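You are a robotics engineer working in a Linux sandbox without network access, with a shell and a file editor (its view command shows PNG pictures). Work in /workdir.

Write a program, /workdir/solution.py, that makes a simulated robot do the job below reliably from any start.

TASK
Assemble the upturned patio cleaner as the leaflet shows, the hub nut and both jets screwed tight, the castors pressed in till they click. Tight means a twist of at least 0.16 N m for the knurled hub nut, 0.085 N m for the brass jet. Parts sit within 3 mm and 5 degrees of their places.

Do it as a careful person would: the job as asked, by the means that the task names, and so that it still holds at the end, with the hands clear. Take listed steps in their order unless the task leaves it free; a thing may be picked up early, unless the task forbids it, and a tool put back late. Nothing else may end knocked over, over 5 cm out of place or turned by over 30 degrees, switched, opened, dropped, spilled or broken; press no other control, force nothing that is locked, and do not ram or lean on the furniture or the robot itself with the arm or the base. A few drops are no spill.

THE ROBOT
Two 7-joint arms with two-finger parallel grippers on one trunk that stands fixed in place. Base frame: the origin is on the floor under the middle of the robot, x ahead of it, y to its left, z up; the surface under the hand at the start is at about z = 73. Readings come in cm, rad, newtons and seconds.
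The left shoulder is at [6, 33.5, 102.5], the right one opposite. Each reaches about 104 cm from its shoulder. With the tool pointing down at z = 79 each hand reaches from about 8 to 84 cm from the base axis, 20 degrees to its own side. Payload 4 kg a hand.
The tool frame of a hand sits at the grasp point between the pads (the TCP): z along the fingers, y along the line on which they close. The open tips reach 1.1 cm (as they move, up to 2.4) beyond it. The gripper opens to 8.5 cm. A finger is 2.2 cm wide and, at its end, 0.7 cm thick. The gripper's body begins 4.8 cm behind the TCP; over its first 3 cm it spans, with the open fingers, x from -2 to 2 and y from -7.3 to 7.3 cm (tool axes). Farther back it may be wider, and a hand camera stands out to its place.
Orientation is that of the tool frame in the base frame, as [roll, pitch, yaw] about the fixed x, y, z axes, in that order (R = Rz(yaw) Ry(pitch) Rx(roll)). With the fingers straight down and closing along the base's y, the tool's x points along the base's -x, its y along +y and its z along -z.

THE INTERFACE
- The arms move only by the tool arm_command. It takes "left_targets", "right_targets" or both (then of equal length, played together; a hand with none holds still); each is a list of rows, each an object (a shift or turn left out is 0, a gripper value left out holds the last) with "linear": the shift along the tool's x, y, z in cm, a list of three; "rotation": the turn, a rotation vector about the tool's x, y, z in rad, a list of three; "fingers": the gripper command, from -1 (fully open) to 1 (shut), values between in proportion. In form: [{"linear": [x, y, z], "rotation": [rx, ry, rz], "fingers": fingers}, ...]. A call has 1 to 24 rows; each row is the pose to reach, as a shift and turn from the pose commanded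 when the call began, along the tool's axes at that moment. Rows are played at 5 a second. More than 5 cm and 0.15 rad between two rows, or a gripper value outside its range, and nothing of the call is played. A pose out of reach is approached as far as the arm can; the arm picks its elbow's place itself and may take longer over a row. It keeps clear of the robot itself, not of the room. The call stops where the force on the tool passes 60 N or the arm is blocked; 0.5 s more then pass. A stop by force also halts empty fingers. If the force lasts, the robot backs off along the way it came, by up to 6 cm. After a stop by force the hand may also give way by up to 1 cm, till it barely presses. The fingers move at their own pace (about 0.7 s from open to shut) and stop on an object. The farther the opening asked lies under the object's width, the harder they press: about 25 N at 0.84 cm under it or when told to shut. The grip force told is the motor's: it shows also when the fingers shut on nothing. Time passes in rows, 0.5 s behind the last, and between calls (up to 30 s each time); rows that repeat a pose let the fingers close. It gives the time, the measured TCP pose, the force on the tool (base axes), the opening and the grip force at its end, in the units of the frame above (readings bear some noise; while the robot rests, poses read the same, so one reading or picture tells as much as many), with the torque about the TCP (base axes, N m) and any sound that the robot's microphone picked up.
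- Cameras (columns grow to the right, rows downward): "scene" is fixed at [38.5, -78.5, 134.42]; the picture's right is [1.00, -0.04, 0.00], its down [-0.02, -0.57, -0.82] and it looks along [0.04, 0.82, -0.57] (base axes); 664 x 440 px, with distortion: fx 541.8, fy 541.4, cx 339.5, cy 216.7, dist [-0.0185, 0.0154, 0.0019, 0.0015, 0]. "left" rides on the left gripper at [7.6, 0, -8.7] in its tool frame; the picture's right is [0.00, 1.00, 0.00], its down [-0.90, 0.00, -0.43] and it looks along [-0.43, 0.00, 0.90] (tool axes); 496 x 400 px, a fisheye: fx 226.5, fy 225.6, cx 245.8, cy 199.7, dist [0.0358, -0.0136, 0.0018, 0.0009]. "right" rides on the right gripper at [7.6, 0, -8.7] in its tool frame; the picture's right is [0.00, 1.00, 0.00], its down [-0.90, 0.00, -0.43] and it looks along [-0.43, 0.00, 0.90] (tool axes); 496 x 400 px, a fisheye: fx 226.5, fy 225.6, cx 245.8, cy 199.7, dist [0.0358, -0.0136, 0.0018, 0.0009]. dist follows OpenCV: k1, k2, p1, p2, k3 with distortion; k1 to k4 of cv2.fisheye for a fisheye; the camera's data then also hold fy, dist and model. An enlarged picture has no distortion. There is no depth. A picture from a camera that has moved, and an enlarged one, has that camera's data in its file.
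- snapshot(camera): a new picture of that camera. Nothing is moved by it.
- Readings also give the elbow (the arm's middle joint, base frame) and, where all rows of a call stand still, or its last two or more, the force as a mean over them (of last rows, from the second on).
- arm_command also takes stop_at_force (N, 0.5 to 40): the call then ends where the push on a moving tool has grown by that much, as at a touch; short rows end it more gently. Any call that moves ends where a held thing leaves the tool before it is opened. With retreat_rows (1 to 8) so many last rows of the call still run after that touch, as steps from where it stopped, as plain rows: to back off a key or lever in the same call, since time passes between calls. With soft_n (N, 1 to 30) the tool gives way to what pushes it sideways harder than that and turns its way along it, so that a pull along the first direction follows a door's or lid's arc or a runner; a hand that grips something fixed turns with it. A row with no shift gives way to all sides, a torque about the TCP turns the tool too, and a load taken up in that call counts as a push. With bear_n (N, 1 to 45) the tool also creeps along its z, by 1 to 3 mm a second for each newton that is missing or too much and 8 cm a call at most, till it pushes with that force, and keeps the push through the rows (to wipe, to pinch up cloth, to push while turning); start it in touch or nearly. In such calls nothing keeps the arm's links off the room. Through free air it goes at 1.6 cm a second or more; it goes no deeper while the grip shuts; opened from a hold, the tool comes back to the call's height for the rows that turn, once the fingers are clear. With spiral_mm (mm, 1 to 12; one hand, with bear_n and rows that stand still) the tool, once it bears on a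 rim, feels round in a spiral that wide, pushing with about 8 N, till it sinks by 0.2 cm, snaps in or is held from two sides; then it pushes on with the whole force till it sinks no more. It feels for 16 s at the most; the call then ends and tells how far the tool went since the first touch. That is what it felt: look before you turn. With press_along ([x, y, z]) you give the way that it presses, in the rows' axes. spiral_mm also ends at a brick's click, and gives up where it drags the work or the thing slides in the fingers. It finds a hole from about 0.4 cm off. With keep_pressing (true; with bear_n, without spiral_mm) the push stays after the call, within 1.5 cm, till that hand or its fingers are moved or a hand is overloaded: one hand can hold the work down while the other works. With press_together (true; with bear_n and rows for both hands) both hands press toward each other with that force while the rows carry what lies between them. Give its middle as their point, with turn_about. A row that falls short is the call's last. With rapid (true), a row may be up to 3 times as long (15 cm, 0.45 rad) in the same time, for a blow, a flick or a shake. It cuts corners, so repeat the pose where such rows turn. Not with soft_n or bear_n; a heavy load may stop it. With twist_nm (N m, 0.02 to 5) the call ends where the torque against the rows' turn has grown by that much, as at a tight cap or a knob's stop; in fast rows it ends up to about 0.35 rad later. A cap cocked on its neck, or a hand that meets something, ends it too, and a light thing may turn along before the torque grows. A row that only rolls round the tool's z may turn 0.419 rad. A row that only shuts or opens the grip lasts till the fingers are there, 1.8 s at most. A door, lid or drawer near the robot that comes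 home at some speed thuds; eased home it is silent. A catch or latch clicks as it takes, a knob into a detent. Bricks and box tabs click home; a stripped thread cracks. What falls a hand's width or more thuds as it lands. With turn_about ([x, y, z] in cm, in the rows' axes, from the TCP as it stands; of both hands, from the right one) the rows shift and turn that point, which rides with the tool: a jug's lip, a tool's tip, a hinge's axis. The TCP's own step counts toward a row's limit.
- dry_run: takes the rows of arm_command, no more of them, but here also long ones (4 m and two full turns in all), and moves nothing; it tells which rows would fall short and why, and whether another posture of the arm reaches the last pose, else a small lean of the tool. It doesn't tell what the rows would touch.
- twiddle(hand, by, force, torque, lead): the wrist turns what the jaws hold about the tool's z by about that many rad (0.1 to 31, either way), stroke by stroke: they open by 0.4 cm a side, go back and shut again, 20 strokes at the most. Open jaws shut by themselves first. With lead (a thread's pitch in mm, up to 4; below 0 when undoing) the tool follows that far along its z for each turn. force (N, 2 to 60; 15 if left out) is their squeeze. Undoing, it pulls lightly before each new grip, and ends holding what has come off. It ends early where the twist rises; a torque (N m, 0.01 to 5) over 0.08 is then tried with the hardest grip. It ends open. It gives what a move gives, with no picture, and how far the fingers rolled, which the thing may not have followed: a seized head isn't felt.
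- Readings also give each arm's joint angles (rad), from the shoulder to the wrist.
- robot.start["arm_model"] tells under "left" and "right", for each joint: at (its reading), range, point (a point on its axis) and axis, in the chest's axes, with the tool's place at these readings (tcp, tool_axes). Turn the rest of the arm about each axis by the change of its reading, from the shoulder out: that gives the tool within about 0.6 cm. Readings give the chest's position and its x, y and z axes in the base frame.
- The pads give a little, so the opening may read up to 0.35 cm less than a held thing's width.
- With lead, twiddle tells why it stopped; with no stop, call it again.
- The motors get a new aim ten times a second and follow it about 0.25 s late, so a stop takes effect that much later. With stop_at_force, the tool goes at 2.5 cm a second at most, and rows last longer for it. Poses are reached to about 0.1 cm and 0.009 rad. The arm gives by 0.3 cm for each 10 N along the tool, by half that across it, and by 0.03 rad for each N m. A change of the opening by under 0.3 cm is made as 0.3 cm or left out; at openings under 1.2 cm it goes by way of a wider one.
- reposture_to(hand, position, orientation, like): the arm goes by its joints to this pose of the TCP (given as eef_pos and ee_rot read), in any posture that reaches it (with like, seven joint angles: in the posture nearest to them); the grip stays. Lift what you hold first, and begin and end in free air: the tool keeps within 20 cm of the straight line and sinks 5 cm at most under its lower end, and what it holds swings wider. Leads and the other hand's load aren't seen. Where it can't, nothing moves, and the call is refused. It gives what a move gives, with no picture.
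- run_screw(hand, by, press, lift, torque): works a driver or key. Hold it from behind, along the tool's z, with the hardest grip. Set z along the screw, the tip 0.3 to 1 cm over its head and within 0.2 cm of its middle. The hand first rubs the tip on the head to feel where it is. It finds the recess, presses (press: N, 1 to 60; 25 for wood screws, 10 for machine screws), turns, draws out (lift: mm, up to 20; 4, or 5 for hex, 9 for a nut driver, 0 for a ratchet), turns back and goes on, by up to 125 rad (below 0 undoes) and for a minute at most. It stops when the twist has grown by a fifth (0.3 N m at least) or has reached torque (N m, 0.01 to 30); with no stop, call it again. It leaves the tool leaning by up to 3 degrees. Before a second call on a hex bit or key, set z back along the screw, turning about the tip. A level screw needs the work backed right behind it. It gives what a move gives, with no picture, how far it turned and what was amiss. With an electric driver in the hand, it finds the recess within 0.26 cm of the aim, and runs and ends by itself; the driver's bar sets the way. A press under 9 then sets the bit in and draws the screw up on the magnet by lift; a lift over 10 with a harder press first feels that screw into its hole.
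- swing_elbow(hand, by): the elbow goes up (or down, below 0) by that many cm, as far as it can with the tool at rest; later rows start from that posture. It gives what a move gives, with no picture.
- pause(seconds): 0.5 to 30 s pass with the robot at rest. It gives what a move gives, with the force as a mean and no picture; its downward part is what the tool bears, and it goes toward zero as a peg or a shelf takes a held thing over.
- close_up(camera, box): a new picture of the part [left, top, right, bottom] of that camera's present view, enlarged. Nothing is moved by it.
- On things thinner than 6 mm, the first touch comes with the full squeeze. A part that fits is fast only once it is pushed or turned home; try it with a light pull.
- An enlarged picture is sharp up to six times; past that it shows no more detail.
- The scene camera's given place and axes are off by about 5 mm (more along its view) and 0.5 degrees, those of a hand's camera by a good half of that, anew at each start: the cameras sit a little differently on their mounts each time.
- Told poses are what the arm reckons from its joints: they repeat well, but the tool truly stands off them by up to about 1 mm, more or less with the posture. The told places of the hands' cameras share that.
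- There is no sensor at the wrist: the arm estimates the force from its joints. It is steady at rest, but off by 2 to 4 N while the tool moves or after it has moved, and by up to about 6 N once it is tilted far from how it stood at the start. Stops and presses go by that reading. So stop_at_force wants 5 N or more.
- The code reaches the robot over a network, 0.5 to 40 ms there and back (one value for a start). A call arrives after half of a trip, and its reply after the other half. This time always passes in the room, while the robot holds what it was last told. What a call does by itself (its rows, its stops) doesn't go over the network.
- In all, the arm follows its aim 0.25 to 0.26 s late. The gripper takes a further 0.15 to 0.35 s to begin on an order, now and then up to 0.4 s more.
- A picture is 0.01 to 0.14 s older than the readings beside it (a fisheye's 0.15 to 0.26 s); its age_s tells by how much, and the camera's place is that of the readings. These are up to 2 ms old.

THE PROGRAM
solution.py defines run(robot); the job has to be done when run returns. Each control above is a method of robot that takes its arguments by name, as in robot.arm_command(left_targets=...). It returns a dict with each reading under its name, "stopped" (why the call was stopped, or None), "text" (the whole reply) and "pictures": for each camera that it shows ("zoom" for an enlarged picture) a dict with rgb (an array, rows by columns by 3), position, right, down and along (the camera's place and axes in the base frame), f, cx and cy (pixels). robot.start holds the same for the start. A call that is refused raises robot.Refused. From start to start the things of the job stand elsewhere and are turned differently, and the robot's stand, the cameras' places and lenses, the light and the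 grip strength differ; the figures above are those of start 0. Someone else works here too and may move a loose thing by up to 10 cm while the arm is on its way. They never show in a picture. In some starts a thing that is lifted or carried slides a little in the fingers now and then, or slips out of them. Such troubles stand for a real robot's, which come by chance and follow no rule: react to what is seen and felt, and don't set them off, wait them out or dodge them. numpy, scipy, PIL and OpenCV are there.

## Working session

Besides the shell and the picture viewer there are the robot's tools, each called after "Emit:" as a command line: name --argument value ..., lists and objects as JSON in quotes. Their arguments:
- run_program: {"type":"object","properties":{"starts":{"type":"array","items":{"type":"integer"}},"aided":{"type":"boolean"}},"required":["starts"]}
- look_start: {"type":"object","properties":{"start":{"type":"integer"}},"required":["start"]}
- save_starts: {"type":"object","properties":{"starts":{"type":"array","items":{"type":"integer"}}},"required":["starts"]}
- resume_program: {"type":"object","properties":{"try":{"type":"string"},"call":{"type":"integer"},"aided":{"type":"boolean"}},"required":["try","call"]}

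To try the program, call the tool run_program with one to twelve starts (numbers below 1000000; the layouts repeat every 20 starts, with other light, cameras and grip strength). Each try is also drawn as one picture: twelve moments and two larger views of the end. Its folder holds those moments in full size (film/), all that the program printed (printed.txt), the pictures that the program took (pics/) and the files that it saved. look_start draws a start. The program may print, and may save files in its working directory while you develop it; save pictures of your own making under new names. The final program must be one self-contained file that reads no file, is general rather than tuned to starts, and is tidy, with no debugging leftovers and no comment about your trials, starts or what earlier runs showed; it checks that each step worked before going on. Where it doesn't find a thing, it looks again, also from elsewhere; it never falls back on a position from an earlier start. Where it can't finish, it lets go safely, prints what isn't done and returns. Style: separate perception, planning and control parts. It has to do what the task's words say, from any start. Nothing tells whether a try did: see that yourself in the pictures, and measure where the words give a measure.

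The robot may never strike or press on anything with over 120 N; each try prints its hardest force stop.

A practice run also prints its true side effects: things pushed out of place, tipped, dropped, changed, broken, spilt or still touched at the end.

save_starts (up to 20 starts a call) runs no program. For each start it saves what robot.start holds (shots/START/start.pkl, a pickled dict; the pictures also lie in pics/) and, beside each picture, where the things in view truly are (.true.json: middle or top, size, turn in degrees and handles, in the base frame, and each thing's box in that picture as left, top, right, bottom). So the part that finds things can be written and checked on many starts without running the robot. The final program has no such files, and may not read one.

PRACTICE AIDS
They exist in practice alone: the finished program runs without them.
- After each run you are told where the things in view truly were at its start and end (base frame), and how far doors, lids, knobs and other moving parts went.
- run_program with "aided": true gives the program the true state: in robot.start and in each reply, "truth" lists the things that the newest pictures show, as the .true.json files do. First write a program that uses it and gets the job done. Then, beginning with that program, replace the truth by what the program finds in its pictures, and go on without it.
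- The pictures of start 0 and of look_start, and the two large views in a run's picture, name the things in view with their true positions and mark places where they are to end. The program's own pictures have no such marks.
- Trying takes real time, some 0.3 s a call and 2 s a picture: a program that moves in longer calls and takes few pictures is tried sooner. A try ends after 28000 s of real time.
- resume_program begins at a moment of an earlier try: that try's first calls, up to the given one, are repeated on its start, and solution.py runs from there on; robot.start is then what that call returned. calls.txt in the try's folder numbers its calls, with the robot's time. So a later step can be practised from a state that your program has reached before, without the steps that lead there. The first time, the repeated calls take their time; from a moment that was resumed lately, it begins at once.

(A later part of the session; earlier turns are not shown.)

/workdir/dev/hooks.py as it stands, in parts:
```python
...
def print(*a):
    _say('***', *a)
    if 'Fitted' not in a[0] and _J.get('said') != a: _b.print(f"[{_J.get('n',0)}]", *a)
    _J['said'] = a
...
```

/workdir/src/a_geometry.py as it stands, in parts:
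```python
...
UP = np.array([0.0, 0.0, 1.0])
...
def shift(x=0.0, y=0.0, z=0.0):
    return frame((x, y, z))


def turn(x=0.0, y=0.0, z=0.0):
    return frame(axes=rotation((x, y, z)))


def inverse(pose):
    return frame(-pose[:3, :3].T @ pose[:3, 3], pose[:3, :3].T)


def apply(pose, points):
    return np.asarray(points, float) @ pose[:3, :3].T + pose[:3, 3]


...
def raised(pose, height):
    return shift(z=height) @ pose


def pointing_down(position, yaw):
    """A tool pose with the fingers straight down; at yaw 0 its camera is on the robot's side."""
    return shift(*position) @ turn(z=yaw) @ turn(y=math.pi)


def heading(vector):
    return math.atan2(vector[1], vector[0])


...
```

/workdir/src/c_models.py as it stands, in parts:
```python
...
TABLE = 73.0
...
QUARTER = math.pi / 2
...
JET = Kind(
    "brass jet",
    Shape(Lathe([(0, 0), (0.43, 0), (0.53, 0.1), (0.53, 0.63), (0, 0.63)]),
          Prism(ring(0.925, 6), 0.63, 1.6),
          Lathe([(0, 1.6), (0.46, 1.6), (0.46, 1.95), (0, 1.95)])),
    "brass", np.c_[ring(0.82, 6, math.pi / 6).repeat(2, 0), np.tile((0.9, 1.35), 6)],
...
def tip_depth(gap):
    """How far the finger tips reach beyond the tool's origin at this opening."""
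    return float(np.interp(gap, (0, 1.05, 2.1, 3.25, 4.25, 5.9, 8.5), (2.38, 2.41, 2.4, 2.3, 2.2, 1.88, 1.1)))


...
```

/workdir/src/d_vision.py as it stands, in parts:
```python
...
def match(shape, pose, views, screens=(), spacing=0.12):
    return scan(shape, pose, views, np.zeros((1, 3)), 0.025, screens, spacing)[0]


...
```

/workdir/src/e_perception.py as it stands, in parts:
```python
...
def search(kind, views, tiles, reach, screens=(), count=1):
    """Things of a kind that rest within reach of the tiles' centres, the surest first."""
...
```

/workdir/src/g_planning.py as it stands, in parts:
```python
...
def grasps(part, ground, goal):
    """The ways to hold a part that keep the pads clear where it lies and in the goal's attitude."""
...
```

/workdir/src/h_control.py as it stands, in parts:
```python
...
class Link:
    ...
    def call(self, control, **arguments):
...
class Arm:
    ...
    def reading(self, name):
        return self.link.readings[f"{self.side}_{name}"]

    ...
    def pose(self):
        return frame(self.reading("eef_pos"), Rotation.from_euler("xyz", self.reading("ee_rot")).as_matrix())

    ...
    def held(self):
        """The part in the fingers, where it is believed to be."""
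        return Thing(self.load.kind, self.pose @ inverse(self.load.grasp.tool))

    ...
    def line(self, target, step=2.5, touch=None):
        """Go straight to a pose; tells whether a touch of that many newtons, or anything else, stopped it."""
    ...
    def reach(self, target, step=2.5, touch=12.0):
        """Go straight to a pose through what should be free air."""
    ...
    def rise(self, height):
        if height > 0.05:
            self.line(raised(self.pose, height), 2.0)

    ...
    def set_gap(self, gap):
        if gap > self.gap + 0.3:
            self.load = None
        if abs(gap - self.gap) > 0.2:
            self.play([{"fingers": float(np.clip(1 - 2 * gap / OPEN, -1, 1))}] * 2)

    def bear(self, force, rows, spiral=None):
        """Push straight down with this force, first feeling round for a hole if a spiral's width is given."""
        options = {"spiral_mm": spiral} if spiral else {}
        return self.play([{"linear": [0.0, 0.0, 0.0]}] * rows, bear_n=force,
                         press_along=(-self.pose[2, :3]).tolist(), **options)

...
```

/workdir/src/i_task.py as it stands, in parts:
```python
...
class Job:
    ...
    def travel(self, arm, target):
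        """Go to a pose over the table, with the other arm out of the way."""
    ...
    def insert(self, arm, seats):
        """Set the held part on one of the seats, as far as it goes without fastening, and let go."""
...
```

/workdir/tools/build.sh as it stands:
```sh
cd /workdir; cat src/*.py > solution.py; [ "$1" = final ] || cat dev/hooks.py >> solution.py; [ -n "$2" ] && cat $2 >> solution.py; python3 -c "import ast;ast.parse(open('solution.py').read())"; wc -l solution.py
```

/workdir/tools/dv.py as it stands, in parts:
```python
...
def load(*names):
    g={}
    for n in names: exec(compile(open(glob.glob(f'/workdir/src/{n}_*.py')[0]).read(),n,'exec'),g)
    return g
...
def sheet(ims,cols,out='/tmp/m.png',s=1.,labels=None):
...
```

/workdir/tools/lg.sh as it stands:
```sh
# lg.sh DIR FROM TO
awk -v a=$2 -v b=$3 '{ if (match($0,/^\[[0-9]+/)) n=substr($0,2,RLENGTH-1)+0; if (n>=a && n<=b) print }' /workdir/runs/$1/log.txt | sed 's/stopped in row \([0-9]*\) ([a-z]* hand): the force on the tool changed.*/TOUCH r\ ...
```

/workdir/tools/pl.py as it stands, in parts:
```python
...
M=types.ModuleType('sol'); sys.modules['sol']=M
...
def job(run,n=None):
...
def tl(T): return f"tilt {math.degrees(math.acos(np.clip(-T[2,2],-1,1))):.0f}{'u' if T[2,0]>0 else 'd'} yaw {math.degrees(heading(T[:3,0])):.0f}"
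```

View /workdir/start0/pics/000_scene.png

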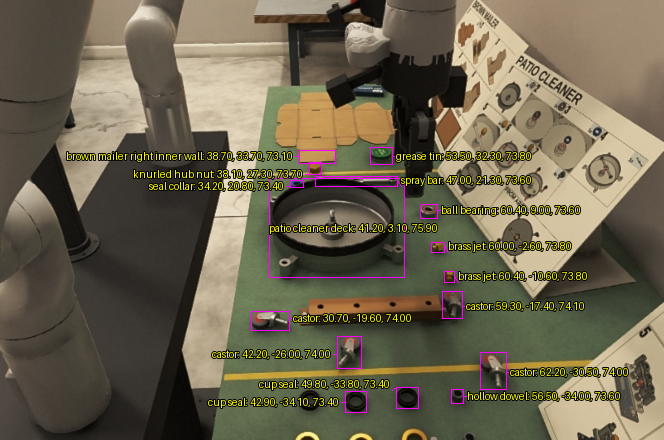

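```bash
cd /workdir; cat tools/lay.py; ls shots/0 shots/0/pics; python3 -c "
import json
d=json.load(open('shots/0/pics/'+[f for f in __import__('os').listdir('shots/0/pics') if 'scene' in f and 'true' in f][0]))
for t in (d if isinstance(d,list) else d['things']): print({k:v for k,v in t.items() if k!='box'})
"; ls runs/*/bench*.pkl | wc -l; cat tools/dv.py | head -40
```

```text
import json,glob,pickle
def truth(s):
    T={}
    for f in glob.glob(f'/workdir/shots/{s}/pics/*.true.json'):
        for t in json.load(open(f))['things']:
            T[(t['name'],tuple(t['centre']))]=t
    return sorted(T.values(),key=lambda t:t['name'])
if __name__=='__main__':
  for s in range(20):
    d=pickle.load(open(f'shots/{s}/start.pkl','rb'))
    print('--',s,d['left_eef_pos'],d['right_eef_pos'],d['left_ee_rot'],d['chest position'],d['pictures']['scene']['position'], d['pictures']['left']['f'],d['pictures']['left']['rgb'].shape,d['pictures']['left']['model'])
    o=''
    for t in truth(s):
        if t['name'] in('patio cleaner deck','ball bearing','seal collar','spray bar','knurled hub nut','castor','brass jet','grease tin'):
            o+=f"{t['name'].split()[-1]} {t['centre']} y{t['yaw']:.0f} t{t['tilt']}; "
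    print(o)
shots/0:
pics
start.pkl

shots/0/pics:
000_left.json
000_left.png
000_left.true.json
000_right.json
000_right.png
000_right.true.json
000_scene.json
000_scene.png
000_scene.true.json
{'name': 'patio cleaner deck', 'centre': [41.2, 3.1, 75.9], 'size': [22.5, 22.5, 5.8], 'yaw': 98.0, 'tilt': 0, 'foot_top_z': [73.0, 78.8]}
{'name': 'ball bearing', 'centre': [60.4, 9.0, 73.6], 'size': [3.2, 3.2, 1.3], 'yaw': 40.0, 'tilt': 0, 'foot_top_z': [73.0, 74.3]}
{'name': 'seal collar', 'centre': [34.2, 20.8, 73.4], 'size': [2.8, 2.8, 0.8], 'yaw': 63.0, 'tilt': 0, 'foot_top_z': [73.0, 73.8]}
{'name': 'spray bar', 'centre': [47.0, 21.3, 73.6], 'size': [17.6, 2.4, 1.2], 'yaw': -2.0, 'tilt': 0, 'foot_top_z': [73.0, 74.2]}
{'name': 'knurled hub nut', 'centre': [38.1, 27.3, 73.7], 'size': [2.8, 2.8, 1.5], 'yaw': -142.0, 'tilt': 0, 'foot_top_z': [73.0, 74.5]}
{'name': 'castor', 'centre': [30.7, -19.6, 74.0], 'size': [3.4, 2.2, 5.8], 'yaw': -117.0, 'tilt': 92, 'foot_top_z': [72.6, 75.4]}
{'name': 'castor', 'centre': [62.2, -30.5, 74.0], 'size': [3.4, 2.2, 5.8], 'yaw': 167.0, 'tilt': 92, 'foot_top_z': [72.6, 75.4]}
{'name': 'castor', 'centre': [59.3, -17.4, 74.1], 'size': [3.4, 2.2, 5.8], 'yaw': 159.0, 'tilt': 95, 'foot_top_z': [72.7, 75.4]}
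{'name': 'castor', 'centre': [42.2, -26.0, 74.0], 'size': [3.4, 2.2, 5.8], 'yaw': 144.0, 'tilt': 92, 'foot_top_z': [72.6, 75.4]}
{'name': 'brass jet', 'centre': [60.4, -10.6, 73.8], 'size': [1.8, 1.6, 2.0], 'yaw': 171.0, 'tilt': 90, 'foot_top_z': [73.0, 74.6]}
{'name': 'brass jet', 'centre': [60.0, -2.6, 73.8], 'size': [1.8, 1.6, 2.0], 'yaw': 112.0, 'tilt': 90, 'foot_top_z': [73.0, 74.6]}
{'name': 'grease tin', 'centre': [53.5, 32.3, 73.8], 'size': [5.0, 5.0, 1.7], 'yaw': -75.0, 'tilt': 0, 'foot_top_z': [73.0, 74.7]}
{'name': 'cup seal', 'centre': [49.8, -33.8, 73.4], 'size': [2.8, 2.8, 0.8], 'yaw': -90.0, 'tilt': 0, 'foot_top_z': [73.0, 73.8]}
{'name': 'hollow dowel', 'centre': [56.5, -34.0, 73.6], 'size': [1.5, 1.5, 1.2], 'yaw': -90.0, 'tilt': 0, 'foot_top_z': [73.0, 74.2]}
{'name': 'cup seal', 'centre': [42.9, -34.1, 73.4], 'size': [2.8, 2.8, 0.8], 'yaw': -90.0, 'tilt': 0, 'foot_top_z': [73.0, 73.8]}
{'name': 'brown mailer right inner wall', 'centre': [38.7, 33.7, 73.1], 'handles': [[38.7, 31.7, 73.1]], 'moves': 'turns', 'axis': [-1.0, 0.0, 0.0], 'pivot': [38.7, 36.4, 73.1], 'now': -0.0, 'shut_open': [90.0, 0.0]}
80
import pickle,glob,sys,time
def load(*names):
    g={}
    for n in names: exec(compile(open(glob.glob(f'/workdir/src/{n}_*.py')[0]).read(),n,'exec'),g)
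    return g
import numpy as np,cv2
def overlay(G,view,items,up=1,col=(0,255,255),sp=0.08):
    im=np.ascontiguousarray(np.clip(view.rgb,0,255).astype(np.uint8)[:,:,::-1])
    if up!=1: im=cv2.resize(im,None,fx=up,fy=up,interpolation=cv2.INTER_CUBIC)
    for it in items:
        sh,pose=it[:2]
        p,t=G['visible_edges'](sh,pose,view,sp,it[2] if len(it)>2 else ())
        for u in (view.project(G['apply'](pose,p))+.5)*up-.5: cv2.circle(im,(int(round(u[0])),int(round(u[1]))),0 if up<2 else 1,col,-1)
    return im
def sheet(ims,cols,out='/tmp/m.png',s=1.,labels=None):
    h=max(i.shape[0] for i in ims);w=max(i.shape[1] for i in ims);o=[]
    for k,i in enumerate(ims):
        z=np.zeros((h,w,3),np.uint8);z[:i.shape[0],:i.shape[1]]=i
        if s!=1: z=cv2.resize(z,None,fx=s,fy=s,interpolation=cv2.INTER_AREA)
        if labels: cv2.putText(z,str(labels[k]),(3,14),0,.45,(0,255,255))
        o.append(z)
    while len(o)%cols:o.append(o[0]*0)
    cv2.imwrite(out,np.vstack([np.hstack(o[i:i+cols]) for i in range(0,len(o),cols)]))
```

```bash
cd /workdir; for r in runs/016_* runs/017_*; do echo "== $r $(tail -1 $r/log.txt | cut -c1-12) fitted $(grep -c Fitted $r/log.txt)"; grep -E "Setback" $r/log.txt | grep -v "no way\|refused" | sed 's/ [0-9]*s c[-0-9]*\]/]/; s/\*\*\* Setback: //' | cut -c1-110 | tr '\n' ';'; echo; done
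```

```text
== runs/016_start0 [791 1391s c fitted 5
[280] the brass jet doesn't sit right;[414] no brass jet is to be seen;[474] no brass jet is to be seen;[540] the brass jet isn't where it was seen;[601] no brass jet is to be seen;[667] the brass jet isn't where it was seen;[788] no brass jet is to be seen;
== runs/016_start1 [864 1327s c fitted 5
[179] the hub nut isn't where it was seen;[425] the brass jet doesn't sit right;[547] no brass jet is to be seen;[615] the brass jet isn't where it was seen;[675] no brass jet is to be seen;[802] the brass jet isn't where it was seen;
== runs/016_start2 [369 842s c1 fitted 5
[367] the right hand fell short;[369] the right arm can't reach its pose;[369] the right arm can't reach its pose;[369] the right arm can't reach its pose;[369] the right arm can't reach its pose;[369] the right arm can't reach its pose;[369] the right arm can't reach its pose;[369] the right arm can't reach its pose;[369] the right arm can't reach its pose;
== runs/016_start3 [562 652s c4 fitted 2
[143] the spray bar left the fingers;
== runs/016_start4 [717 1172s c fitted 5
[348] the brass jet doesn't sit right;[353] the brass jet isn't where it was seen;[414] no brass jet is to be seen;[473] no brass jet is to be seen;[532] no brass jet is to be seen;[596] the brass jet isn't where it was seen;[655] no brass jet is to be seen;[714] no brass jet is to be seen;
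== runs/016_start5 [1055 1707s  fitted 9
[233] the brass jet isn't where it was seen;[453] the castor doesn't sit right;[617] the castor can't be lined up with its seat;
== runs/017_start0 [895 1517s c fitted 9
[72] the ball bearing isn't where it was seen;
== runs/017_start1 [978 1632s c fitted 9
[294] the brass jet lies otherwise than planned for;[332] the fingers missed the brass jet;[561] the castor isn't where it was seen;
== runs/017_start2 [695 1161s c fitted 5
[82] the deck isn't where it was seen;[348] the brass jet isn't on its seat;[498] the brass jet isn't where it was seen;[567] the brass jet isn't where it was seen;[628] no brass jet is to be seen;[691] the brass jet isn't where it was seen;
== runs/017_start4 [404 865s c8 fitted 5

== runs/017_start6 [891 1533s c fitted 9
[81] the ball bearing left the fingers;[889] the castor lies otherwise than planned for;
== runs/017_start7 [542 943s c2 fitted 5
[242] the fingers missed the brass jet;[362] no brass jet is to be seen;
== runs/017_start8 [863 1464s c fitted 9
[291] the brass jet left the fingers;
== runs/017_start9 [972 1820s c fitted 10
[345] the deck isn't where it was seen;[437] the deck isn't where it was seen;[530] the deck isn't where it was seen;[535] the brass jet left the fingers;
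```

```bash
cd /workdir; cat dev/e1.py; sh tools/lg.sh 017_start9 0 75 150; head -c 1500 runs/017_start9/calls.txt; ls runs/017_start9 | head -20
```

```text
def body(job):
    a = job.arms[1]; b = job.bench
    _b.print(a.pose.round(2), a.joints, a.gap)
    T = shift(43.5, 16.5, 86) @ turn(z=math.radians(89) + math.pi) @ turn(y=math.pi)
    T = max((T @ turn(y=s * 0.96) for s in (1, -1)), key=lambda T: T[2, 0])
    rises, postures = Planner(b).route(a, T)
    _b.print(rises, postures)
    def tr(pose, like):
        try:
            job.link.call('reposture_to', hand='right', position=pose[:3, 3].tolist(), orientation=Rotation.from_matrix(pose[:3, :3]).as_euler('xyz').tolist(), **({'like': like.tolist()} if like is not None else {}))
            _b.print('ok', a.joints, a.pose[:3, 3]); return True
        except Setback as e: _b.print('refused', like, pose[:3, 3]); return False
    a.rise(rises[0])
    poses = [*a.kinematics.forward(postures)[0][:-1], raised(T, rises[1])]
    if not all(tr(p, j) for p, j in zip(poses, postures)):
        js = np.linspace(a.joints, postures[-1], 7)[1:]
        for p, j in zip(a.kinematics.forward(js)[0], js): tr(p, j)
[6] mount left [0.13 0.22 0.44] 0.96
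[38] mount right [-0.03 0.14 -0.17] 0.95
[64] seat s0.78 [ 0.02 -0.05 0.21 0. -0.01 0. ] deckz 73.10 
[64] seat s0.65 [ 0.01 -0.04 0.16 0.01 0.01 -0. ] deckz 73.05 
[64] seat s0.77 [-0.02 -0.03 0.06 -0.01 -0.01 -0. ] deckz 72.95 
[64] survey True votes 0.09 
 deck 46.4,-1.0,75.7 86 s0.76 
 castor rack 47.1,-18.1,74.1 -0 s0.92 
 ball bearing 29.0,-15.2,73.6 11 s0.73 
 blue collar 58.6,22.7,73.4 2 s0.76 
 spray bar 50.2,14.9,73.6 7 s0.64 
 hub nut 32.1,22.2,73.7 0 s0.82 
 brass jet 61.2,2.3,73.8 111 s0.60 
 brass jet 28.3,5.1,73.8 20 s0.60 
 castor 43.2,-27.2,73.9 -110 s0.74 
 castor 57.6,-23.8,74.0 48 s0.68 
 castor 51.8,-24.2,73.9 85 s0.68 
 castor 65.0,-29.9,73.9 -56 s0.68
[64] CHOOSE ball bearing [ 29.03 -15.17 73.62] right cost 2.06 grasp 1.62 spare 1.4 pick tilt 14d camyaw 26 place tilt 15d camyaw -19 [46.43 -0.98 74.
[67] part ball bearing s0.93 [ 0. 0.01 -0. -0. 0. 0.01]
[71] part ball bearing s0.92 [-0.02 -0.04 0. -0. 0. 0.03]
1 6.7 s reposture_to
2 11.0 s reposture_to
3 15.4 s reposture_to
4 16.4 s pause
5 16.4 s close_up
6 16.5 s close_up
7 16.7 s close_up
8 16.7 s close_up
9 16.8 s close_up
10 16.8 s close_up
11 16.8 s close_up
12 19.2 s reposture_to
13 20.3 s pause
14 20.3 s close_up
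15 20.3 s close_up
16 20.4 s close_up
17 20.4 s close_up
18 20.5 s close_up
19 22.4 s reposture_to
20 23.4 s pause
21 23.5 s close_up
22 23.5 s close_up
23 23.5 s close_up
24 23.6 s close_up
25 23.6 s close_up
26 25.9 s reposture_to
27 27.0 s pause
28 27.0 s close_up
29 27.0 s close_up
30 27.1 s close_up
31 27.1 s close_up
32 27.1 s close_up
33 29.9 s reposture_to
34 32.7 s reposture_to
35 35.4 s reposture_to
36 36.4 s pause
37 36.5 s close_up
38 36.5 s close_up
39 36.7 s close_up
40 36.8 s close_up
41 36.8 s close_up
42 36.8 s close_up
43 36.9 s close_up
44 39.3 s reposture_to
45 40.3 s pause
46 40.3 s close_up
47 40.4 s close_up
48 40.4 s close_up
49 40.4 s close_up
50 40.4 s close_up
51 42.3 s reposture_to
52 43.3 s pause
53 43.3 s close_up
54 43.4 s close_up
55 43.4 s close_up
56 43.4 s close_up
57 43.5 s close_up
58 45.8 s reposture_to
59 46.8 s pause
60 46.8 s close_up
61 46.9 s close_up
62 46.9 s close_up
63 46.9 s close_up
64 47.0 s close_up
65 79.2 s reposture_to
66 80.2 s pause
67 80.2 s close_up
68 83.9 s arm_command
69 85.5 s arm_command
70 86.5 s pause
71 86.5 s close_up
72 88.0 s arm_command
73 89.9 s arm_command
74 91.4 s arm_command
75 93.1 s arm_command
76 94.9 s reposture_to
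77 96.6 s reposture_tobench416.pkl
bench507.pkl
bench597.pkl
bench64.pkl
calls.txt
film
film.png
log.txt
pics
printed.txt
solution.py
v0064_seat.jpg
v0067_part.jpg
v0071_part.jpg
v0079_held.jpg
v0081_seat.jpg
v0084_held.jpg
v0086_seat.jpg
v0094_seat.jpg
v0094_stance.jpg
```

```bash
cd /workdir; cat > dev/e2.py <<'E'
def body(job):
    a = job.arms[1]; b = job.bench
    spot = np.array([34.0, -27.0, TABLE])
    job.travel(a, pointing_down(spot + 12 * UP, -QUARTER))
    a.set_gap(1.85)
    g = a.gap; d = tip_depth(g)
    for tilt in (0, 0.15, 0.3, 0.61, 0.785, 0.96, 0, -0.3, -0.61, -0.785):
        tip = pointing_down(spot, -QUARTER) @ turn(y=tilt)
        T = tip @ shift(z=-d)
        job.travel(a, raised(T, 3.0))
        a.reach(raised(T, 1.3), 1.0)
        a.line(raised(T, -0.3), 0.1, touch=6.0)
        z0 = apply(a.pose, (0, 0, d))[2] - TABLE
        a.bear(10.0, 10); r = job.link.call('pause', seconds=0.6)
        z1 = apply(a.pose, (0, 0, d))[2] - TABLE; f1 = a.reading('wrist_force')
        _b.print(f'tilt {tilt} gap {g} touch {z0:.2f} bear {z1:.2f} F {f1} true tilt {math.acos(-a.pose[2,2]):.3f} rect {1.1*abs(math.sin(tilt)):.2f} plate {abs(math.sin(tilt)) - 0.2*math.cos(tilt):.2f} pad {max(.5*abs(math.sin(tilt)), 1.1*abs(math.sin(tilt))-.7*math.cos(tilt)):.2f}')
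        a.rise(2.0)
    a.rise(5)
E
python3 tools/res.py 017_start9 64 dev/e2.py
```

```text
2072 solution.py
```

Emit:
resume_program --try "017_start9" --call 64

```text
start 9: the program ran to its end; ended at 188 s after 73 calls; force stops 0; side effects: none; picture: runs/019_start9/film.png
truly, at the start (base frame, cm): patio cleaner deck middle [46.4, -1.0, 75.9], turned -94.0 degrees; ball bearing middle [29.0, -15.2, 73.6], turned -141.0 degrees; seal collar middle [58.6, 22.6, 73.4], turned -157.0 degrees; spray bar middle [50.1, 14.8, 73.6], turned 7.0 degrees; knurled hub nut middle [32.1, 22.1, 73.7], turned 1.0 degrees; castor middle [43.1, -27.1, 74.0], turned 70.0 degrees; castor middle [51.7, -24.2, 74.0], turned -95.0 degrees; castor middle [65.0, -29.8, 74.0], turned 125.0 degrees; castor middle [57.5, -23.7, 74.0], turned -132.0 degrees; brass jet middle [28.3, 5.1, 73.8], turned 20.0 degrees; brass jet middle [61.2, 2.2, 73.8], turned 111.0 degrees; hollow dowel middle [56.5, -34.0, 73.6], turned -90.0 degrees; cup seal middle [49.8, -33.8, 73.4], turned -90.0 degrees; grease tin middle [53.5, 32.3, 73.8], turned -75.0 degrees; cup seal middle [42.9, -34.1, 73.4], turned -90.0 degrees; hollow dowel middle [56.5, -40.5, 73.6], turned -90.0 degrees
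truly, at the end (base frame, cm): patio cleaner deck middle [46.4, -1.0, 75.9], turned -94.0 degrees; ball bearing middle [29.0, -15.2, 73.6], turned -141.0 degrees; seal collar middle [58.6, 22.6, 73.4], turned -157.0 degrees; spray bar middle [50.1, 14.8, 73.6], turned 7.0 degrees; knurled hub nut middle [32.1, 22.1, 73.7], turned 1.0 degrees; castor middle [43.1, -27.1, 74.0], turned 70.0 degrees; castor middle [51.7, -24.2, 74.0], turned -95.0 degrees; castor middle [65.0, -29.8, 74.0], turned 125.0 degrees; castor middle [57.5, -23.7, 74.0], turned -132.0 degrees; brass jet middle [28.3, 5.1, 73.8], turned 20.0 degrees; brass jet middle [61.2, 2.2, 73.8], turned 111.0 degrees; cup seal middle [36.8, -33.6, 73.4], turned -90.0 degrees; cup seal middle [42.9, -34.1, 73.4], turned -90.0 degrees; seal retainer middle [36.5, -40.2, 73.5], turned -90.0 degrees; seal retainer middle [43.1, -40.7, 73.5], turned -90.0 degrees; cup seal middle [49.8, -33.8, 73.4], turned -90.0 degrees
truly, parts that move: brown mailer right inner wall turns from 90 (shut) to 0 (open) degrees: -0 at the start, -0 to -0 on the way, -0 at the end; brown mailer right wall top turns from 90 (shut) to 0 (open) degrees: -0 at the start, -0 to -0 on the way, -0 at the end; brown mailer right outer wall turns from 90 (shut) to 0 (open) degrees: -0 at the start, -0 to -0 on the way, -0 at the end; brown mailer right front ear turns from 90 (shut) to 0 (open) degrees: -0 at the start, -0 to -0 on the way, -0 at the end; brown mailer right lid wing turns from 90 (shut) to 0 (open) degrees: 0 at the start, 0 to 0 on the way, 0 at the end; brown mailer right back ear turns from 90 (shut) to 0 (open) degrees: 0 at the start, 0 to 0 on the way, 0 at the end; brown mailer front wall turns from 90 (shut)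 to 0 (open) degrees: 0 at the start, 0 to 0 on the way, 0 at the end; brown mailer left front ear turns from 90 (shut) to 0 (open) degrees: -0 at the start, -0 to -0 on the way, -0 at the end
tilt 0 gap 1.87 touch 0.01 bear -0.00 F [-0.9, 0.5, 10.1] true tilt 0.003 rect 0.00 plate -0.20 pad 0.00
tilt 0.15 gap 1.87 touch 0.18 bear 0.16 F [-1.0, 0.9, 9.9] true tilt 0.148 rect 0.16 plate -0.05 pad 0.07
tilt 0.3 gap 1.87 touch 0.33 bear 0.32 F [-0.7, 0.0, 12.2] true tilt 0.296 rect 0.33 plate 0.10 pad 0.15
tilt 0.61 gap 1.87 touch 0.67 bear 0.65 F [-0.6, -0.1, 9.5] true tilt 0.615 rect 0.63 plate 0.41 pad 0.29
tilt 0.785 gap 1.87 touch 0.79 bear 0.79 F [-0.5, 1.1, 10.5] true tilt 0.791 rect 0.78 plate 0.57 pad 0.35
tilt 0.96 gap 1.87 touch 0.92 bear 0.90 F [-1.0, 1.6, 9.6] true tilt 0.965 rect 0.90 plate 0.70 pad 0.50
tilt 0 gap 1.87 touch 0.02 bear 0.01 F [-1.8, 0.3, 11.3] true tilt 0.001 rect 0.00 plate -0.20 pad 0.00
tilt -0.3 gap 1.87 touch 0.37 bear 0.36 F [0.0, 1.2, 8.7] true tilt 0.304 rect 0.33 plate 0.10 pad 0.15
tilt -0.61 gap 1.87 touch 0.65 bear 0.65 F [-1.1, 1.8, 10.8] true tilt 0.613 rect 0.63 plate 0.41 pad 0.29
tilt -0.785 gap 1.87 touch 0.80 bear 0.79 F [-1.9, 4.2, 10.2] true tilt 0.792 rect 0.78 plate 0.57 pad 0.35
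```

```bash
cd /workdir; sh tools/lg.sh 017_start1 285 335 220 | grep -v "^ [a-z]"; echo; sh tools/lg.sh 017_start7 228 246 220 | grep -v "^ [a-z]"; ls runs/017_start7/pics | head -5; ls runs/017_start7/pics | wc -l; sed -n 236,244p runs/017_start7/calls.txt
```

```text
[289] seat s0.69 [ 0.01 -0.11 0.03 0. 0. -0.01] deckz 72.91 | deck s0.65 [-0.01 0.09 -0.06 -0. ] play -3.4
[289] stance brass jet [ 0.08 0.03 -0.1 ] lean 0.024 yaw 32 s0.86
[289] *** Fitted: brass jet
[289] CHOOSE brass jet [32.21 10.57 73.8 ] left cost 2.19 grasp 1.51 spare 1.4 pick tilt 35d camyaw -118 place tilt 55u camyaw -109 [47.66 0.56 76.71] seat
[294] part brass jet s0.82 [-0.19 -0.05 0. 0.01 -0. 1.6 ]
[294] *** Setback: the brass jet lies otherwise than planned for
[294] CHOOSE brass jet [32.03 10.53 73.8 ] right cost 2.48 grasp 0.06 spare 1.4 pick tilt 0d camyaw 153 place tilt 0d camyaw 66 [31.4 11.89 73.8 ] STOPOVER
[302] part brass jet s0.77 [ 0.16 0.03 0. 0. 0. -0.01]
[306] part brass jet s0.79 [-0.01 -0.01 0. 0. 0. -0. ]
[315] TRUE brass jet [31. 11.1 73.8] -24.0 tilt 90
[316] CHOOSE brass jet [31.01 11.07 73.93] left cost 2.25 grasp 1.27 spare 1.4 pick tilt 35d camyaw -114 place tilt 55u camyaw -124 [47.66 0.56 76.71] seat
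[325] part brass jet s0.77 [-0.03 -0.03 -0.01 0. 0. 0. ]
[329] part brass jet s0.73 [-0.04 -0.08 -0.02 0. 0. -0. ]
[332] TRUE brass jet [32.4 14.3 73.8] 158.0 tilt 90
[332] *** Setback: the fingers missed the brass jet

[228] seat s0.77 [-0. -0. 0.04 0. 0. -0. ] deckz 73.04 | deck s0.59 [-0.01 0.01 -0.04 -0. ] play -0.2
[228] stance hub nut [-0.01 0. 0.01] lean 0.005 yaw 34 s0.74
[228] *** Fitted: hub nut
[228] CHOOSE brass jet [ 26.87 -27.04 73.8 ] right cost 2.38 grasp 1.47 spare 1.4 pick tilt 45d camyaw -37 place tilt 45u camyaw 136 [36.77 0.93 76.84] seat
[235] part brass jet s0.85 [-0.04 -0.09 -0. 0. 0. -0. ]
[239] part brass jet s0.87 [ 0.03 -0.02 -0.02 -0. -0. 0. ]
[242] TRUE brass jet [ 26. -26.4 73.8] 13.0 tilt 90
[242] *** Setback: the fingers missed the brass jet
000_left.json
000_left.png
000_right.json
000_right.png
000_scene.json
542
236 491.8 s arm_command
237 493.3 s arm_command
238 494.3 s pause
239 494.3 s close_up
240 495.8 s arm_command
241 497.5 s arm_command
242 499.0 s arm_command
243 500.7 s arm_command
244 502.6 s reposture_to
```

```bash
cd /workdir; cat > /tmp/t.py <<'E'
import sys; sys.path.insert(0,'/workdir/tools')
from pl import *
import pl
J=job('017_start7',64); b=J.bench
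p=[t for t in b.loose if t.kind is JET]; print([ (t.middle, math.degrees(heading(t.pose[:3,2]))) for t in p])
part=p[0]
for cl in (0.16,0.07):
  pl.M.PAD_CLEARANCE=cl
  for g in grasps(part, TABLE, shift(z=77)):
    T=g.tool; tip=apply(T,[(s*1.1,0,tip_depth(g.width)) for s in (-1,1)])
    loc=inverse(part.pose)
    w=apply(part.pose,tip)
    print(tl(part.pose@T), 'w',g.width,'cost',round(g.cost,2),'corners (axial, height):',[(round(a[2],2),round(c[2]-73,2)) for a,c in zip(tip,w)])
E
python3 /tmp/t.py; grep -n "brass jet" runs/017_start7/log.txt | head
```

```text
[(array([ 26.87, -27.04,  73.8 ]), -36.525583532871906), (array([ 33.28, -13.48,  73.8 ]), 19.675138277483075)]
tilt 35d yaw -37 w 1.85 cost 1.51 corners (axial, height): [(np.float64(0.1), np.float64(1.45)), (np.float64(1.91), np.float64(0.19))]
tilt 45d yaw -37 w 1.85 cost 1.47 corners (axial, height): [(np.float64(0.12), np.float64(1.72)), (np.float64(1.68), np.float64(0.16))]
tilt 55d yaw -37 w 1.85 cost 1.33 corners (axial, height): [(np.float64(0.1), np.float64(1.98)), (np.float64(1.36), np.float64(0.18))]
tilt 35u yaw 143 w 1.85 cost 1.51 corners (axial, height): [(np.float64(1.91), np.float64(0.19)), (np.float64(0.1), np.float64(1.45))]
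tilt 45u yaw 143 w 1.85 cost 1.47 corners (axial, height): [(np.float64(1.68), np.float64(0.16)), (np.float64(0.12), np.float64(1.72))]
tilt 55u yaw 143 w 1.85 cost 1.33 corners (axial, height): [(np.float64(1.36), np.float64(0.18)), (np.float64(0.1), np.float64(1.98))]
tilt 35d yaw -37 w 1.85 cost 1.39 corners (axial, height): [(np.float64(0.16), np.float64(1.35)), (np.float64(1.96), np.float64(0.09))]
tilt 45d yaw -37 w 1.85 cost 1.36 corners (axial, height): [(np.float64(0.12), np.float64(1.65)), (np.float64(1.68), np.float64(0.09))]
tilt 55d yaw -37 w 1.85 cost 1.18 corners (axial, height): [(np.float64(0.12), np.float64(1.87)), (np.float64(1.38), np.float64(0.07))]
tilt 35u yaw 143 w 1.85 cost 1.39 corners (axial, height): [(np.float64(1.96), np.float64(0.09)), (np.float64(0.16), np.float64(1.35))]
tilt 45u yaw 143 w 1.85 cost 1.36 corners (axial, height): [(np.float64(1.68), np.float64(0.09)), (np.float64(0.12), np.float64(1.65))]
tilt 55u yaw 143 w 1.85 cost 1.18 corners (axial, height): [(np.float64(1.38), np.float64(0.07)), (np.float64(0.12), np.float64(1.87))]
13:      brass jet 26.9,-27.0,73.8 53 s0.56 
14:      brass jet 33.3,-13.5,73.8 110 s0.55 
86:[228 475s c82] CHOOSE brass jet [ 26.87 -27.04  73.8 ] right cost 2.38 grasp 1.47 spare 1.4 pick tilt 45d camyaw -37 place tilt 45u camyaw 136 [36.77  0.93 76.84] seat
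87:[235 488s c82]  part brass jet s0.85 [-0.04 -0.09 -0.    0.    0.   -0.  ]
88:[239 494s c82]  part brass jet s0.87 [ 0.03 -0.02 -0.02 -0.   -0.    0.  ]
89:[242 499s c83]    TRUE brass jet [ 26.  -26.4  73.8] 13.0 tilt 90
90:[242 499s c83] *** Setback: the fingers missed the brass jet
97:      brass jet 26.0,-26.4,73.8 13 s0.67 
102:[305 538s c112] CHOOSE brass jet [ 26.01 -26.42  73.8 ] right cost 3.32 grasp 1.47 spare 1.4 pick tilt 45u camyaw 103 place tilt 44d camyaw -29 [36.73  0.91 76.73] seat
103:[310 580s c113]  part brass jet s0.72 [-0.18  0.1   0.    0.    0.   -0.  ]
```

View /workdir/runs/017_start7/v0239_part.jpg

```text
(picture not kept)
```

```bash
cd /workdir; ls runs/017_start2/v034*; ls runs/017_start9/*deck*; python3 - <<'E'
import cv2,glob,sys
sys.path.insert(0,'tools')
from dv import sheet
fs=['runs/017_start2/v0348_stance.jpg',sorted(glob.glob('runs/017_start9/v0345_deck.jpg')+glob.glob('runs/017_start9/v0344_deck.jpg'))[0], sorted(glob.glob('runs/017_start9/*stance.jpg'))[7]]
sheet([cv2.imread(f) for f in fs],3,s=0.85)
E
```

```text
runs/017_start2/v0341_seat.jpg
runs/017_start2/v0347_deck.jpg
runs/017_start2/v0348_seat.jpg
runs/017_start2/v0348_stance.jpg
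runs/017_start9/v0345_deck.jpg
runs/017_start9/v0437_deck.jpg
runs/017_start9/v0530_deck.jpg
```

View /tmp/m.png

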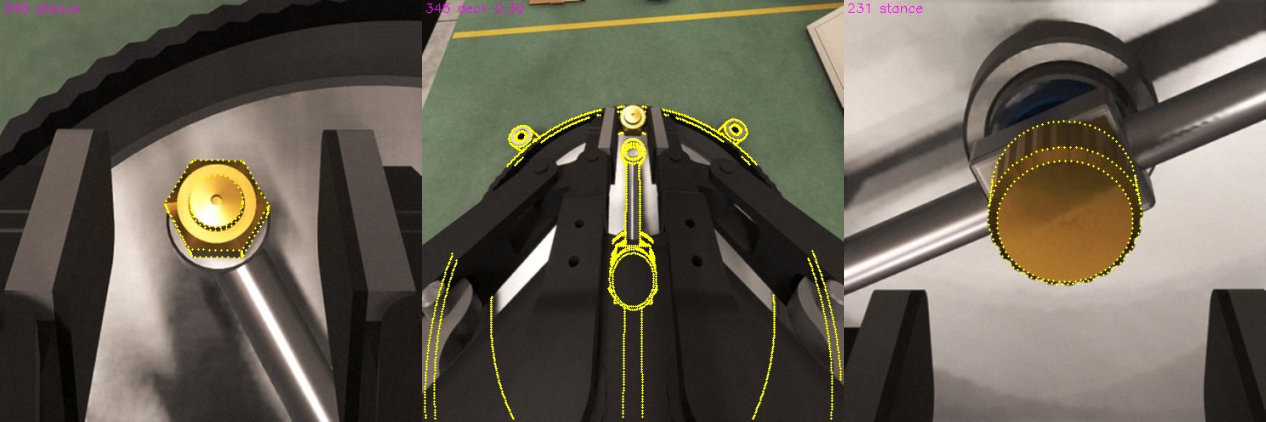

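```bash
cd /workdir; cat tools/crop.py; grep -h "part brass jet" runs/017_start1/log.txt runs/017_start0/log.txt runs/017_start9/log.txt | head -20
```

```text
import sys,glob,json,pickle,numpy as np,cv2
sys.path.insert(0,'/workdir/tools'); import dv
G=dv.load('a','b','c','d','e')
def views(run,lo=0,hi=9999):
    out=[]
    for f in sorted(glob.glob(f'/workdir/runs/{run}/pics/*_zoom.json'),key=lambda f:int(f.split('/')[-1].split('_')[0])):
        n=int(f.split('/')[-1].split('_')[0])
        if lo<=n<=hi:
            j=json.load(open(f)); j['file']=f[:-5]+'.png'; j['n']=n; out.append(j)
    return out
def V(j,mount=None):
    j=dict(j); j['rgb']=cv2.imread(j['file'])[:,:,::-1]; return G['View'](j,mount)
def crop(run,p,lo=0,hi=70,r=7):
    p=np.array(p,float); best=None
    for j in views(run,lo,hi):
        T=G['camera_pose'](j); l=G['apply'](G['inverse'](T),p); u=j['f']*l[:2]/l[2]+[j['cx'],j['cy']]
        m=min(u[0],u[1],2*j['cx']-u[0],2*j['cy']-u[1])*l[2]/j['f']
        sc=min(m,4)*10+j['f']/l[2]/10-np.hypot(*(T[:2,3]-p[:2]))*.3
        if best is None or sc>best[0]: best=(sc,j,u,j['f']/l[2])
    _,j,u,s=best; im=cv2.imread(j['file']); k=200/(r*s)
    return cv2.warpAffine(im,np.array([[k,0,200-k*u[0]],[0,k,200-k*u[1]]]),(400,400),flags=cv2.INTER_CUBIC)
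[239 498s c72]  part brass jet s0.71 [ 0.04  0.01 -0.    0.    0.   -0.01]
[243 504s c72]  part brass jet s0.79 [-0.   -0.02 -0.    0.    0.   -0.  ]
[294 675s c77]  part brass jet s0.82 [-0.19 -0.05  0.    0.01 -0.    1.6 ]
[302 691s c79]  part brass jet s0.77 [ 0.16  0.03  0.    0.    0.   -0.01]
[306 698s c79]  part brass jet s0.79 [-0.01 -0.01  0.    0.    0.   -0.  ]
[325 736s c80]  part brass jet s0.77 [-0.03 -0.03 -0.01  0.    0.    0.  ]
[329 742s c80]  part brass jet s0.73 [-0.04 -0.08 -0.02  0.    0.   -0.  ]
[399 816s c104]  part brass jet s0.84 [ 0.08 -0.03 -0.   -0.   -0.   -0.  ]
[403 822s c104]  part brass jet s0.84 [-0.   -0.01 -0.    0.   -0.   -0.  ]
[420 856s c104]  part brass jet s0.70 [-0.05 -0.04  0.    0.    0.   -0.  ]
[424 862s c105]  part brass jet s0.80 [0.03 0.03 0.   0.   0.   0.  ]
[305 572s c129]  part brass jet s0.69 [-0.1  -0.16  0.    0.   -0.    0.01]
[309 578s c130]  part brass jet s0.79 [-0.02  0.02  0.    0.   -0.    0.  ]
[354 754s c135]  part brass jet s0.85 [-0.08 -0.15 -0.   -0.    0.   -0.  ]
[358 760s c136]  part brass jet s0.84 [ 0.01  0.   -0.01 -0.    0.    0.  ]
[375 796s c136]  part brass jet s0.71 [ 0.   -0.08  0.    0.   -0.    0.01]
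[379 803s c136]  part brass jet s0.80 [-0.02 -0.04 -0.   -0.   -0.   -0.  ]
[239 508s c79]  part brass jet s0.77 [ 0.02  0.01 -0.   -0.    0.    0.  ]
[243 515s c79]  part brass jet s0.79 [-0.01 -0.04 -0.   -0.    0.   -0.  ]
[258 544s c80]  part brass jet s0.71 [ 0.02  0.05 -0.    0.   -0.    0.01]
```

```bash
cd /workdir; python3 - <<'E'
import cv2,glob,sys
sys.path.insert(0,'tools')
from dv import sheet
fs=['runs/017_start1/v0306_part.jpg','runs/017_start1/v0403_part.jpg','runs/017_start1/v0294_part.jpg',sorted(glob.glob('runs/017_start1/v02[45]*held.jpg'))[0]]
ims=[]
for f in fs:
    im=cv2.imread(f); h,w=im.shape[:2]; k=1 if 'held' not in f else 0.6
    c=im[int(h/2-110/k):int(h/2+110/k),int(w/2-110/k):int(w/2+110/k)]; ims.append(cv2.resize(c,(330,330),interpolation=cv2.INTER_CUBIC))
sheet(ims,4)
E
```

```text
(no output)
```

View /tmp/m.png

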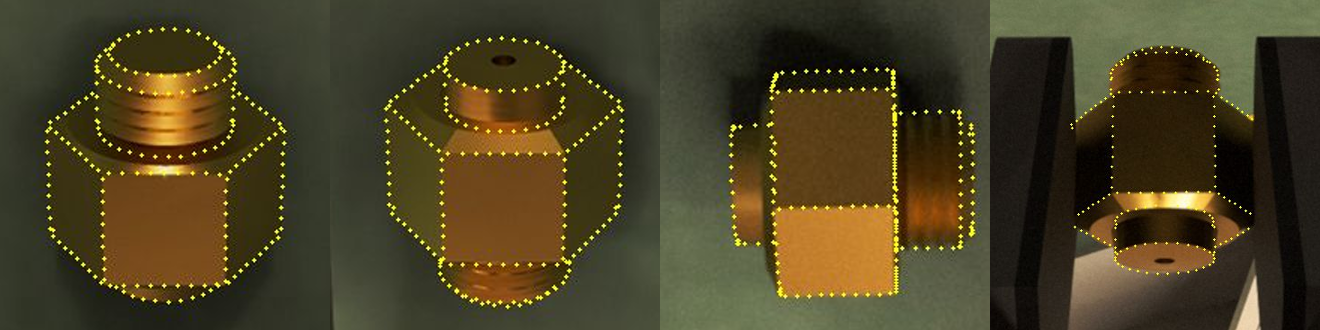

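```bash
cd /workdir; cat > tools/stats.py <<'E'
import re,sys,glob,collections,numpy as np
S=collections.defaultdict(list)
for pat in sys.argv[1:]:
  for f in glob.glob(f'/workdir/runs/{pat}/log.txt'):
    L=open(f).read().split('\n'); kind=None
    for i,l in enumerate(L):
        m=re.search(r'CHOOSE ([a-z ]+) \[',l)
        if m: kind=m[1]
        bad=i+1<len(L) and 'Setback' in L[i+1]
        m=re.search(r'  part ([a-z ]+) s([\d.]+)',l)
        if m and not bad: S['part '+m[1]].append(float(m[2]))
        m=re.search(r'  held s([\d.]+)',l)
        if m: S['held '+kind].append(float(m[1]))
        m=re.search(r'  stance ([a-z ]+) \[.* s([\d.]+)',l)
        if m: S['stance '+m[1]].append(float(m[2]))
        m=re.search(r'  seat s([\d.]+).*deck s([\d.]+)',l)
        if m and kind: S['seat '+kind].append(float(m[1])); S['deck '+kind].append(float(m[2]))
        m=re.match(r'      ([a-z ]+) [-\d.,]+ [-\d]+ s([\d.]+)',l)
        if m: S['survey '+m[1]].append(float(m[2]))
for k in sorted(S): v=np.sort(S[k]); print(f'{k:22} n{len(v):4} low {v[:5]} p10 {np.percentile(v,10):.2f} med {np.median(v):.2f}')
E
python3 tools/stats.py '016_*' '017_*'
```

```text
deck ball bearing      n  45 low [0.04 0.04 0.04 0.56 0.57] p10 0.57 med 0.66
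deck blue collar       n  42 low [0.57 0.59 0.6  0.61 0.61] p10 0.61 med 0.68
deck brass jet         n 234 low [0.3  0.3  0.3  0.32 0.32] p10 0.41 med 0.61
deck castor            n 198 low [0.48 0.5  0.53 0.54 0.54] p10 0.54 med 0.64
deck hub nut           n  94 low [0.53 0.55 0.56 0.57 0.57] p10 0.59 med 0.65
deck spray bar         n  53 low [0.51 0.51 0.54 0.56 0.57] p10 0.58 med 0.63
held ball bearing      n  29 low [0.87 0.87 0.88 0.89 0.89] p10 0.89 med 0.94
held blue collar       n  28 low [0.77 0.78 0.78 0.79 0.8 ] p10 0.79 med 0.87
held brass jet         n  57 low [0.61 0.63 0.63 0.64 0.66] p10 0.68 med 0.79
held castor            n  47 low [0.68 0.69 0.72 0.73 0.73] p10 0.73 med 0.77
held hub nut           n  26 low [0.73 0.73 0.75 0.76 0.77] p10 0.76 med 0.80
held spray bar         n  26 low [0.6  0.6  0.61 0.62 0.62] p10 0.61 med 0.66
part ball bearing      n  33 low [0.83 0.85 0.86 0.86 0.87] p10 0.86 med 0.92
part blue collar       n  32 low [0.85 0.85 0.85 0.88 0.89] p10 0.88 med 0.94
part brass jet         n  92 low [0.69 0.7  0.7  0.7  0.7 ] p10 0.71 med 0.79
part castor            n  62 low [0.64 0.65 0.65 0.65 0.66] p10 0.70 med 0.82
part hub nut           n  29 low [0.71 0.77 0.78 0.79 0.8 ] p10 0.79 med 0.82
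part spray bar         n  28 low [0.59 0.61 0.62 0.62 0.63] p10 0.62 med 0.67
seat ball bearing      n  45 low [0.66 0.77 0.77 0.78 0.8 ] p10 0.80 med 0.86
seat blue collar       n  42 low [0.75 0.76 0.76 0.77 0.78] p10 0.78 med 0.84
seat brass jet         n 234 low [0.13 0.31 0.37 0.37 0.38] p10 0.48 med 0.65
seat castor            n 198 low [0.09 0.11 0.13 0.38 0.4 ] p10 0.50 med 0.69
seat hub nut           n  94 low [0.54 0.63 0.64 0.67 0.67] p10 0.69 med 0.75
seat spray bar         n  53 low [0.65 0.65 0.65 0.65 0.67] p10 0.67 med 0.78
stance ball bearing    n  14 low [0.84 0.85 0.9  0.9  0.91] p10 0.86 med 0.93
stance blue collar     n  14 low [0.8  0.81 0.84 0.87 0.87] p10 0.82 med 0.88
stance brass jet       n  72 low [0.37 0.43 0.48 0.71 0.72] p10 0.76 med 0.83
stance castor          n  91 low [0.51 0.52 0.53 0.55 0.56] p10 0.60 med 0.73
stance hub nut         n  65 low [0.64 0.65 0.67 0.7  0.7 ] p10 0.71 med 0.80
stance spray bar       n  13 low [0.67 0.72 0.78 0.78 0.79] p10 0.73 med 0.80
survey ball bearing    n  17 low [0.69 0.69 0.7  0.71 0.71] p10 0.70 med 0.77
survey blue collar     n  17 low [0.72 0.72 0.73 0.76 0.76] p10 0.73 med 0.78
survey brass jet       n  75 low [0.45 0.45 0.46 0.46 0.46] p10 0.47 med 0.59
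survey castor          n 255 low [0.46 0.46 0.46 0.46 0.46] p10 0.60 med 0.69
survey castor rack     n  79 low [0.77 0.77 0.77 0.77 0.77] p10 0.78 med 0.87
survey deck            n  79 low [0.49 0.49 0.52 0.53 0.53] p10 0.55 med 0.63
survey hub nut         n  24 low [0.69 0.7  0.76 0.77 0.8 ] p10 0.76 med 0.83
survey spray bar       n  24 low [0.57 0.57 0.58 0.58 0.58] p10 0.58 med 0.59
```

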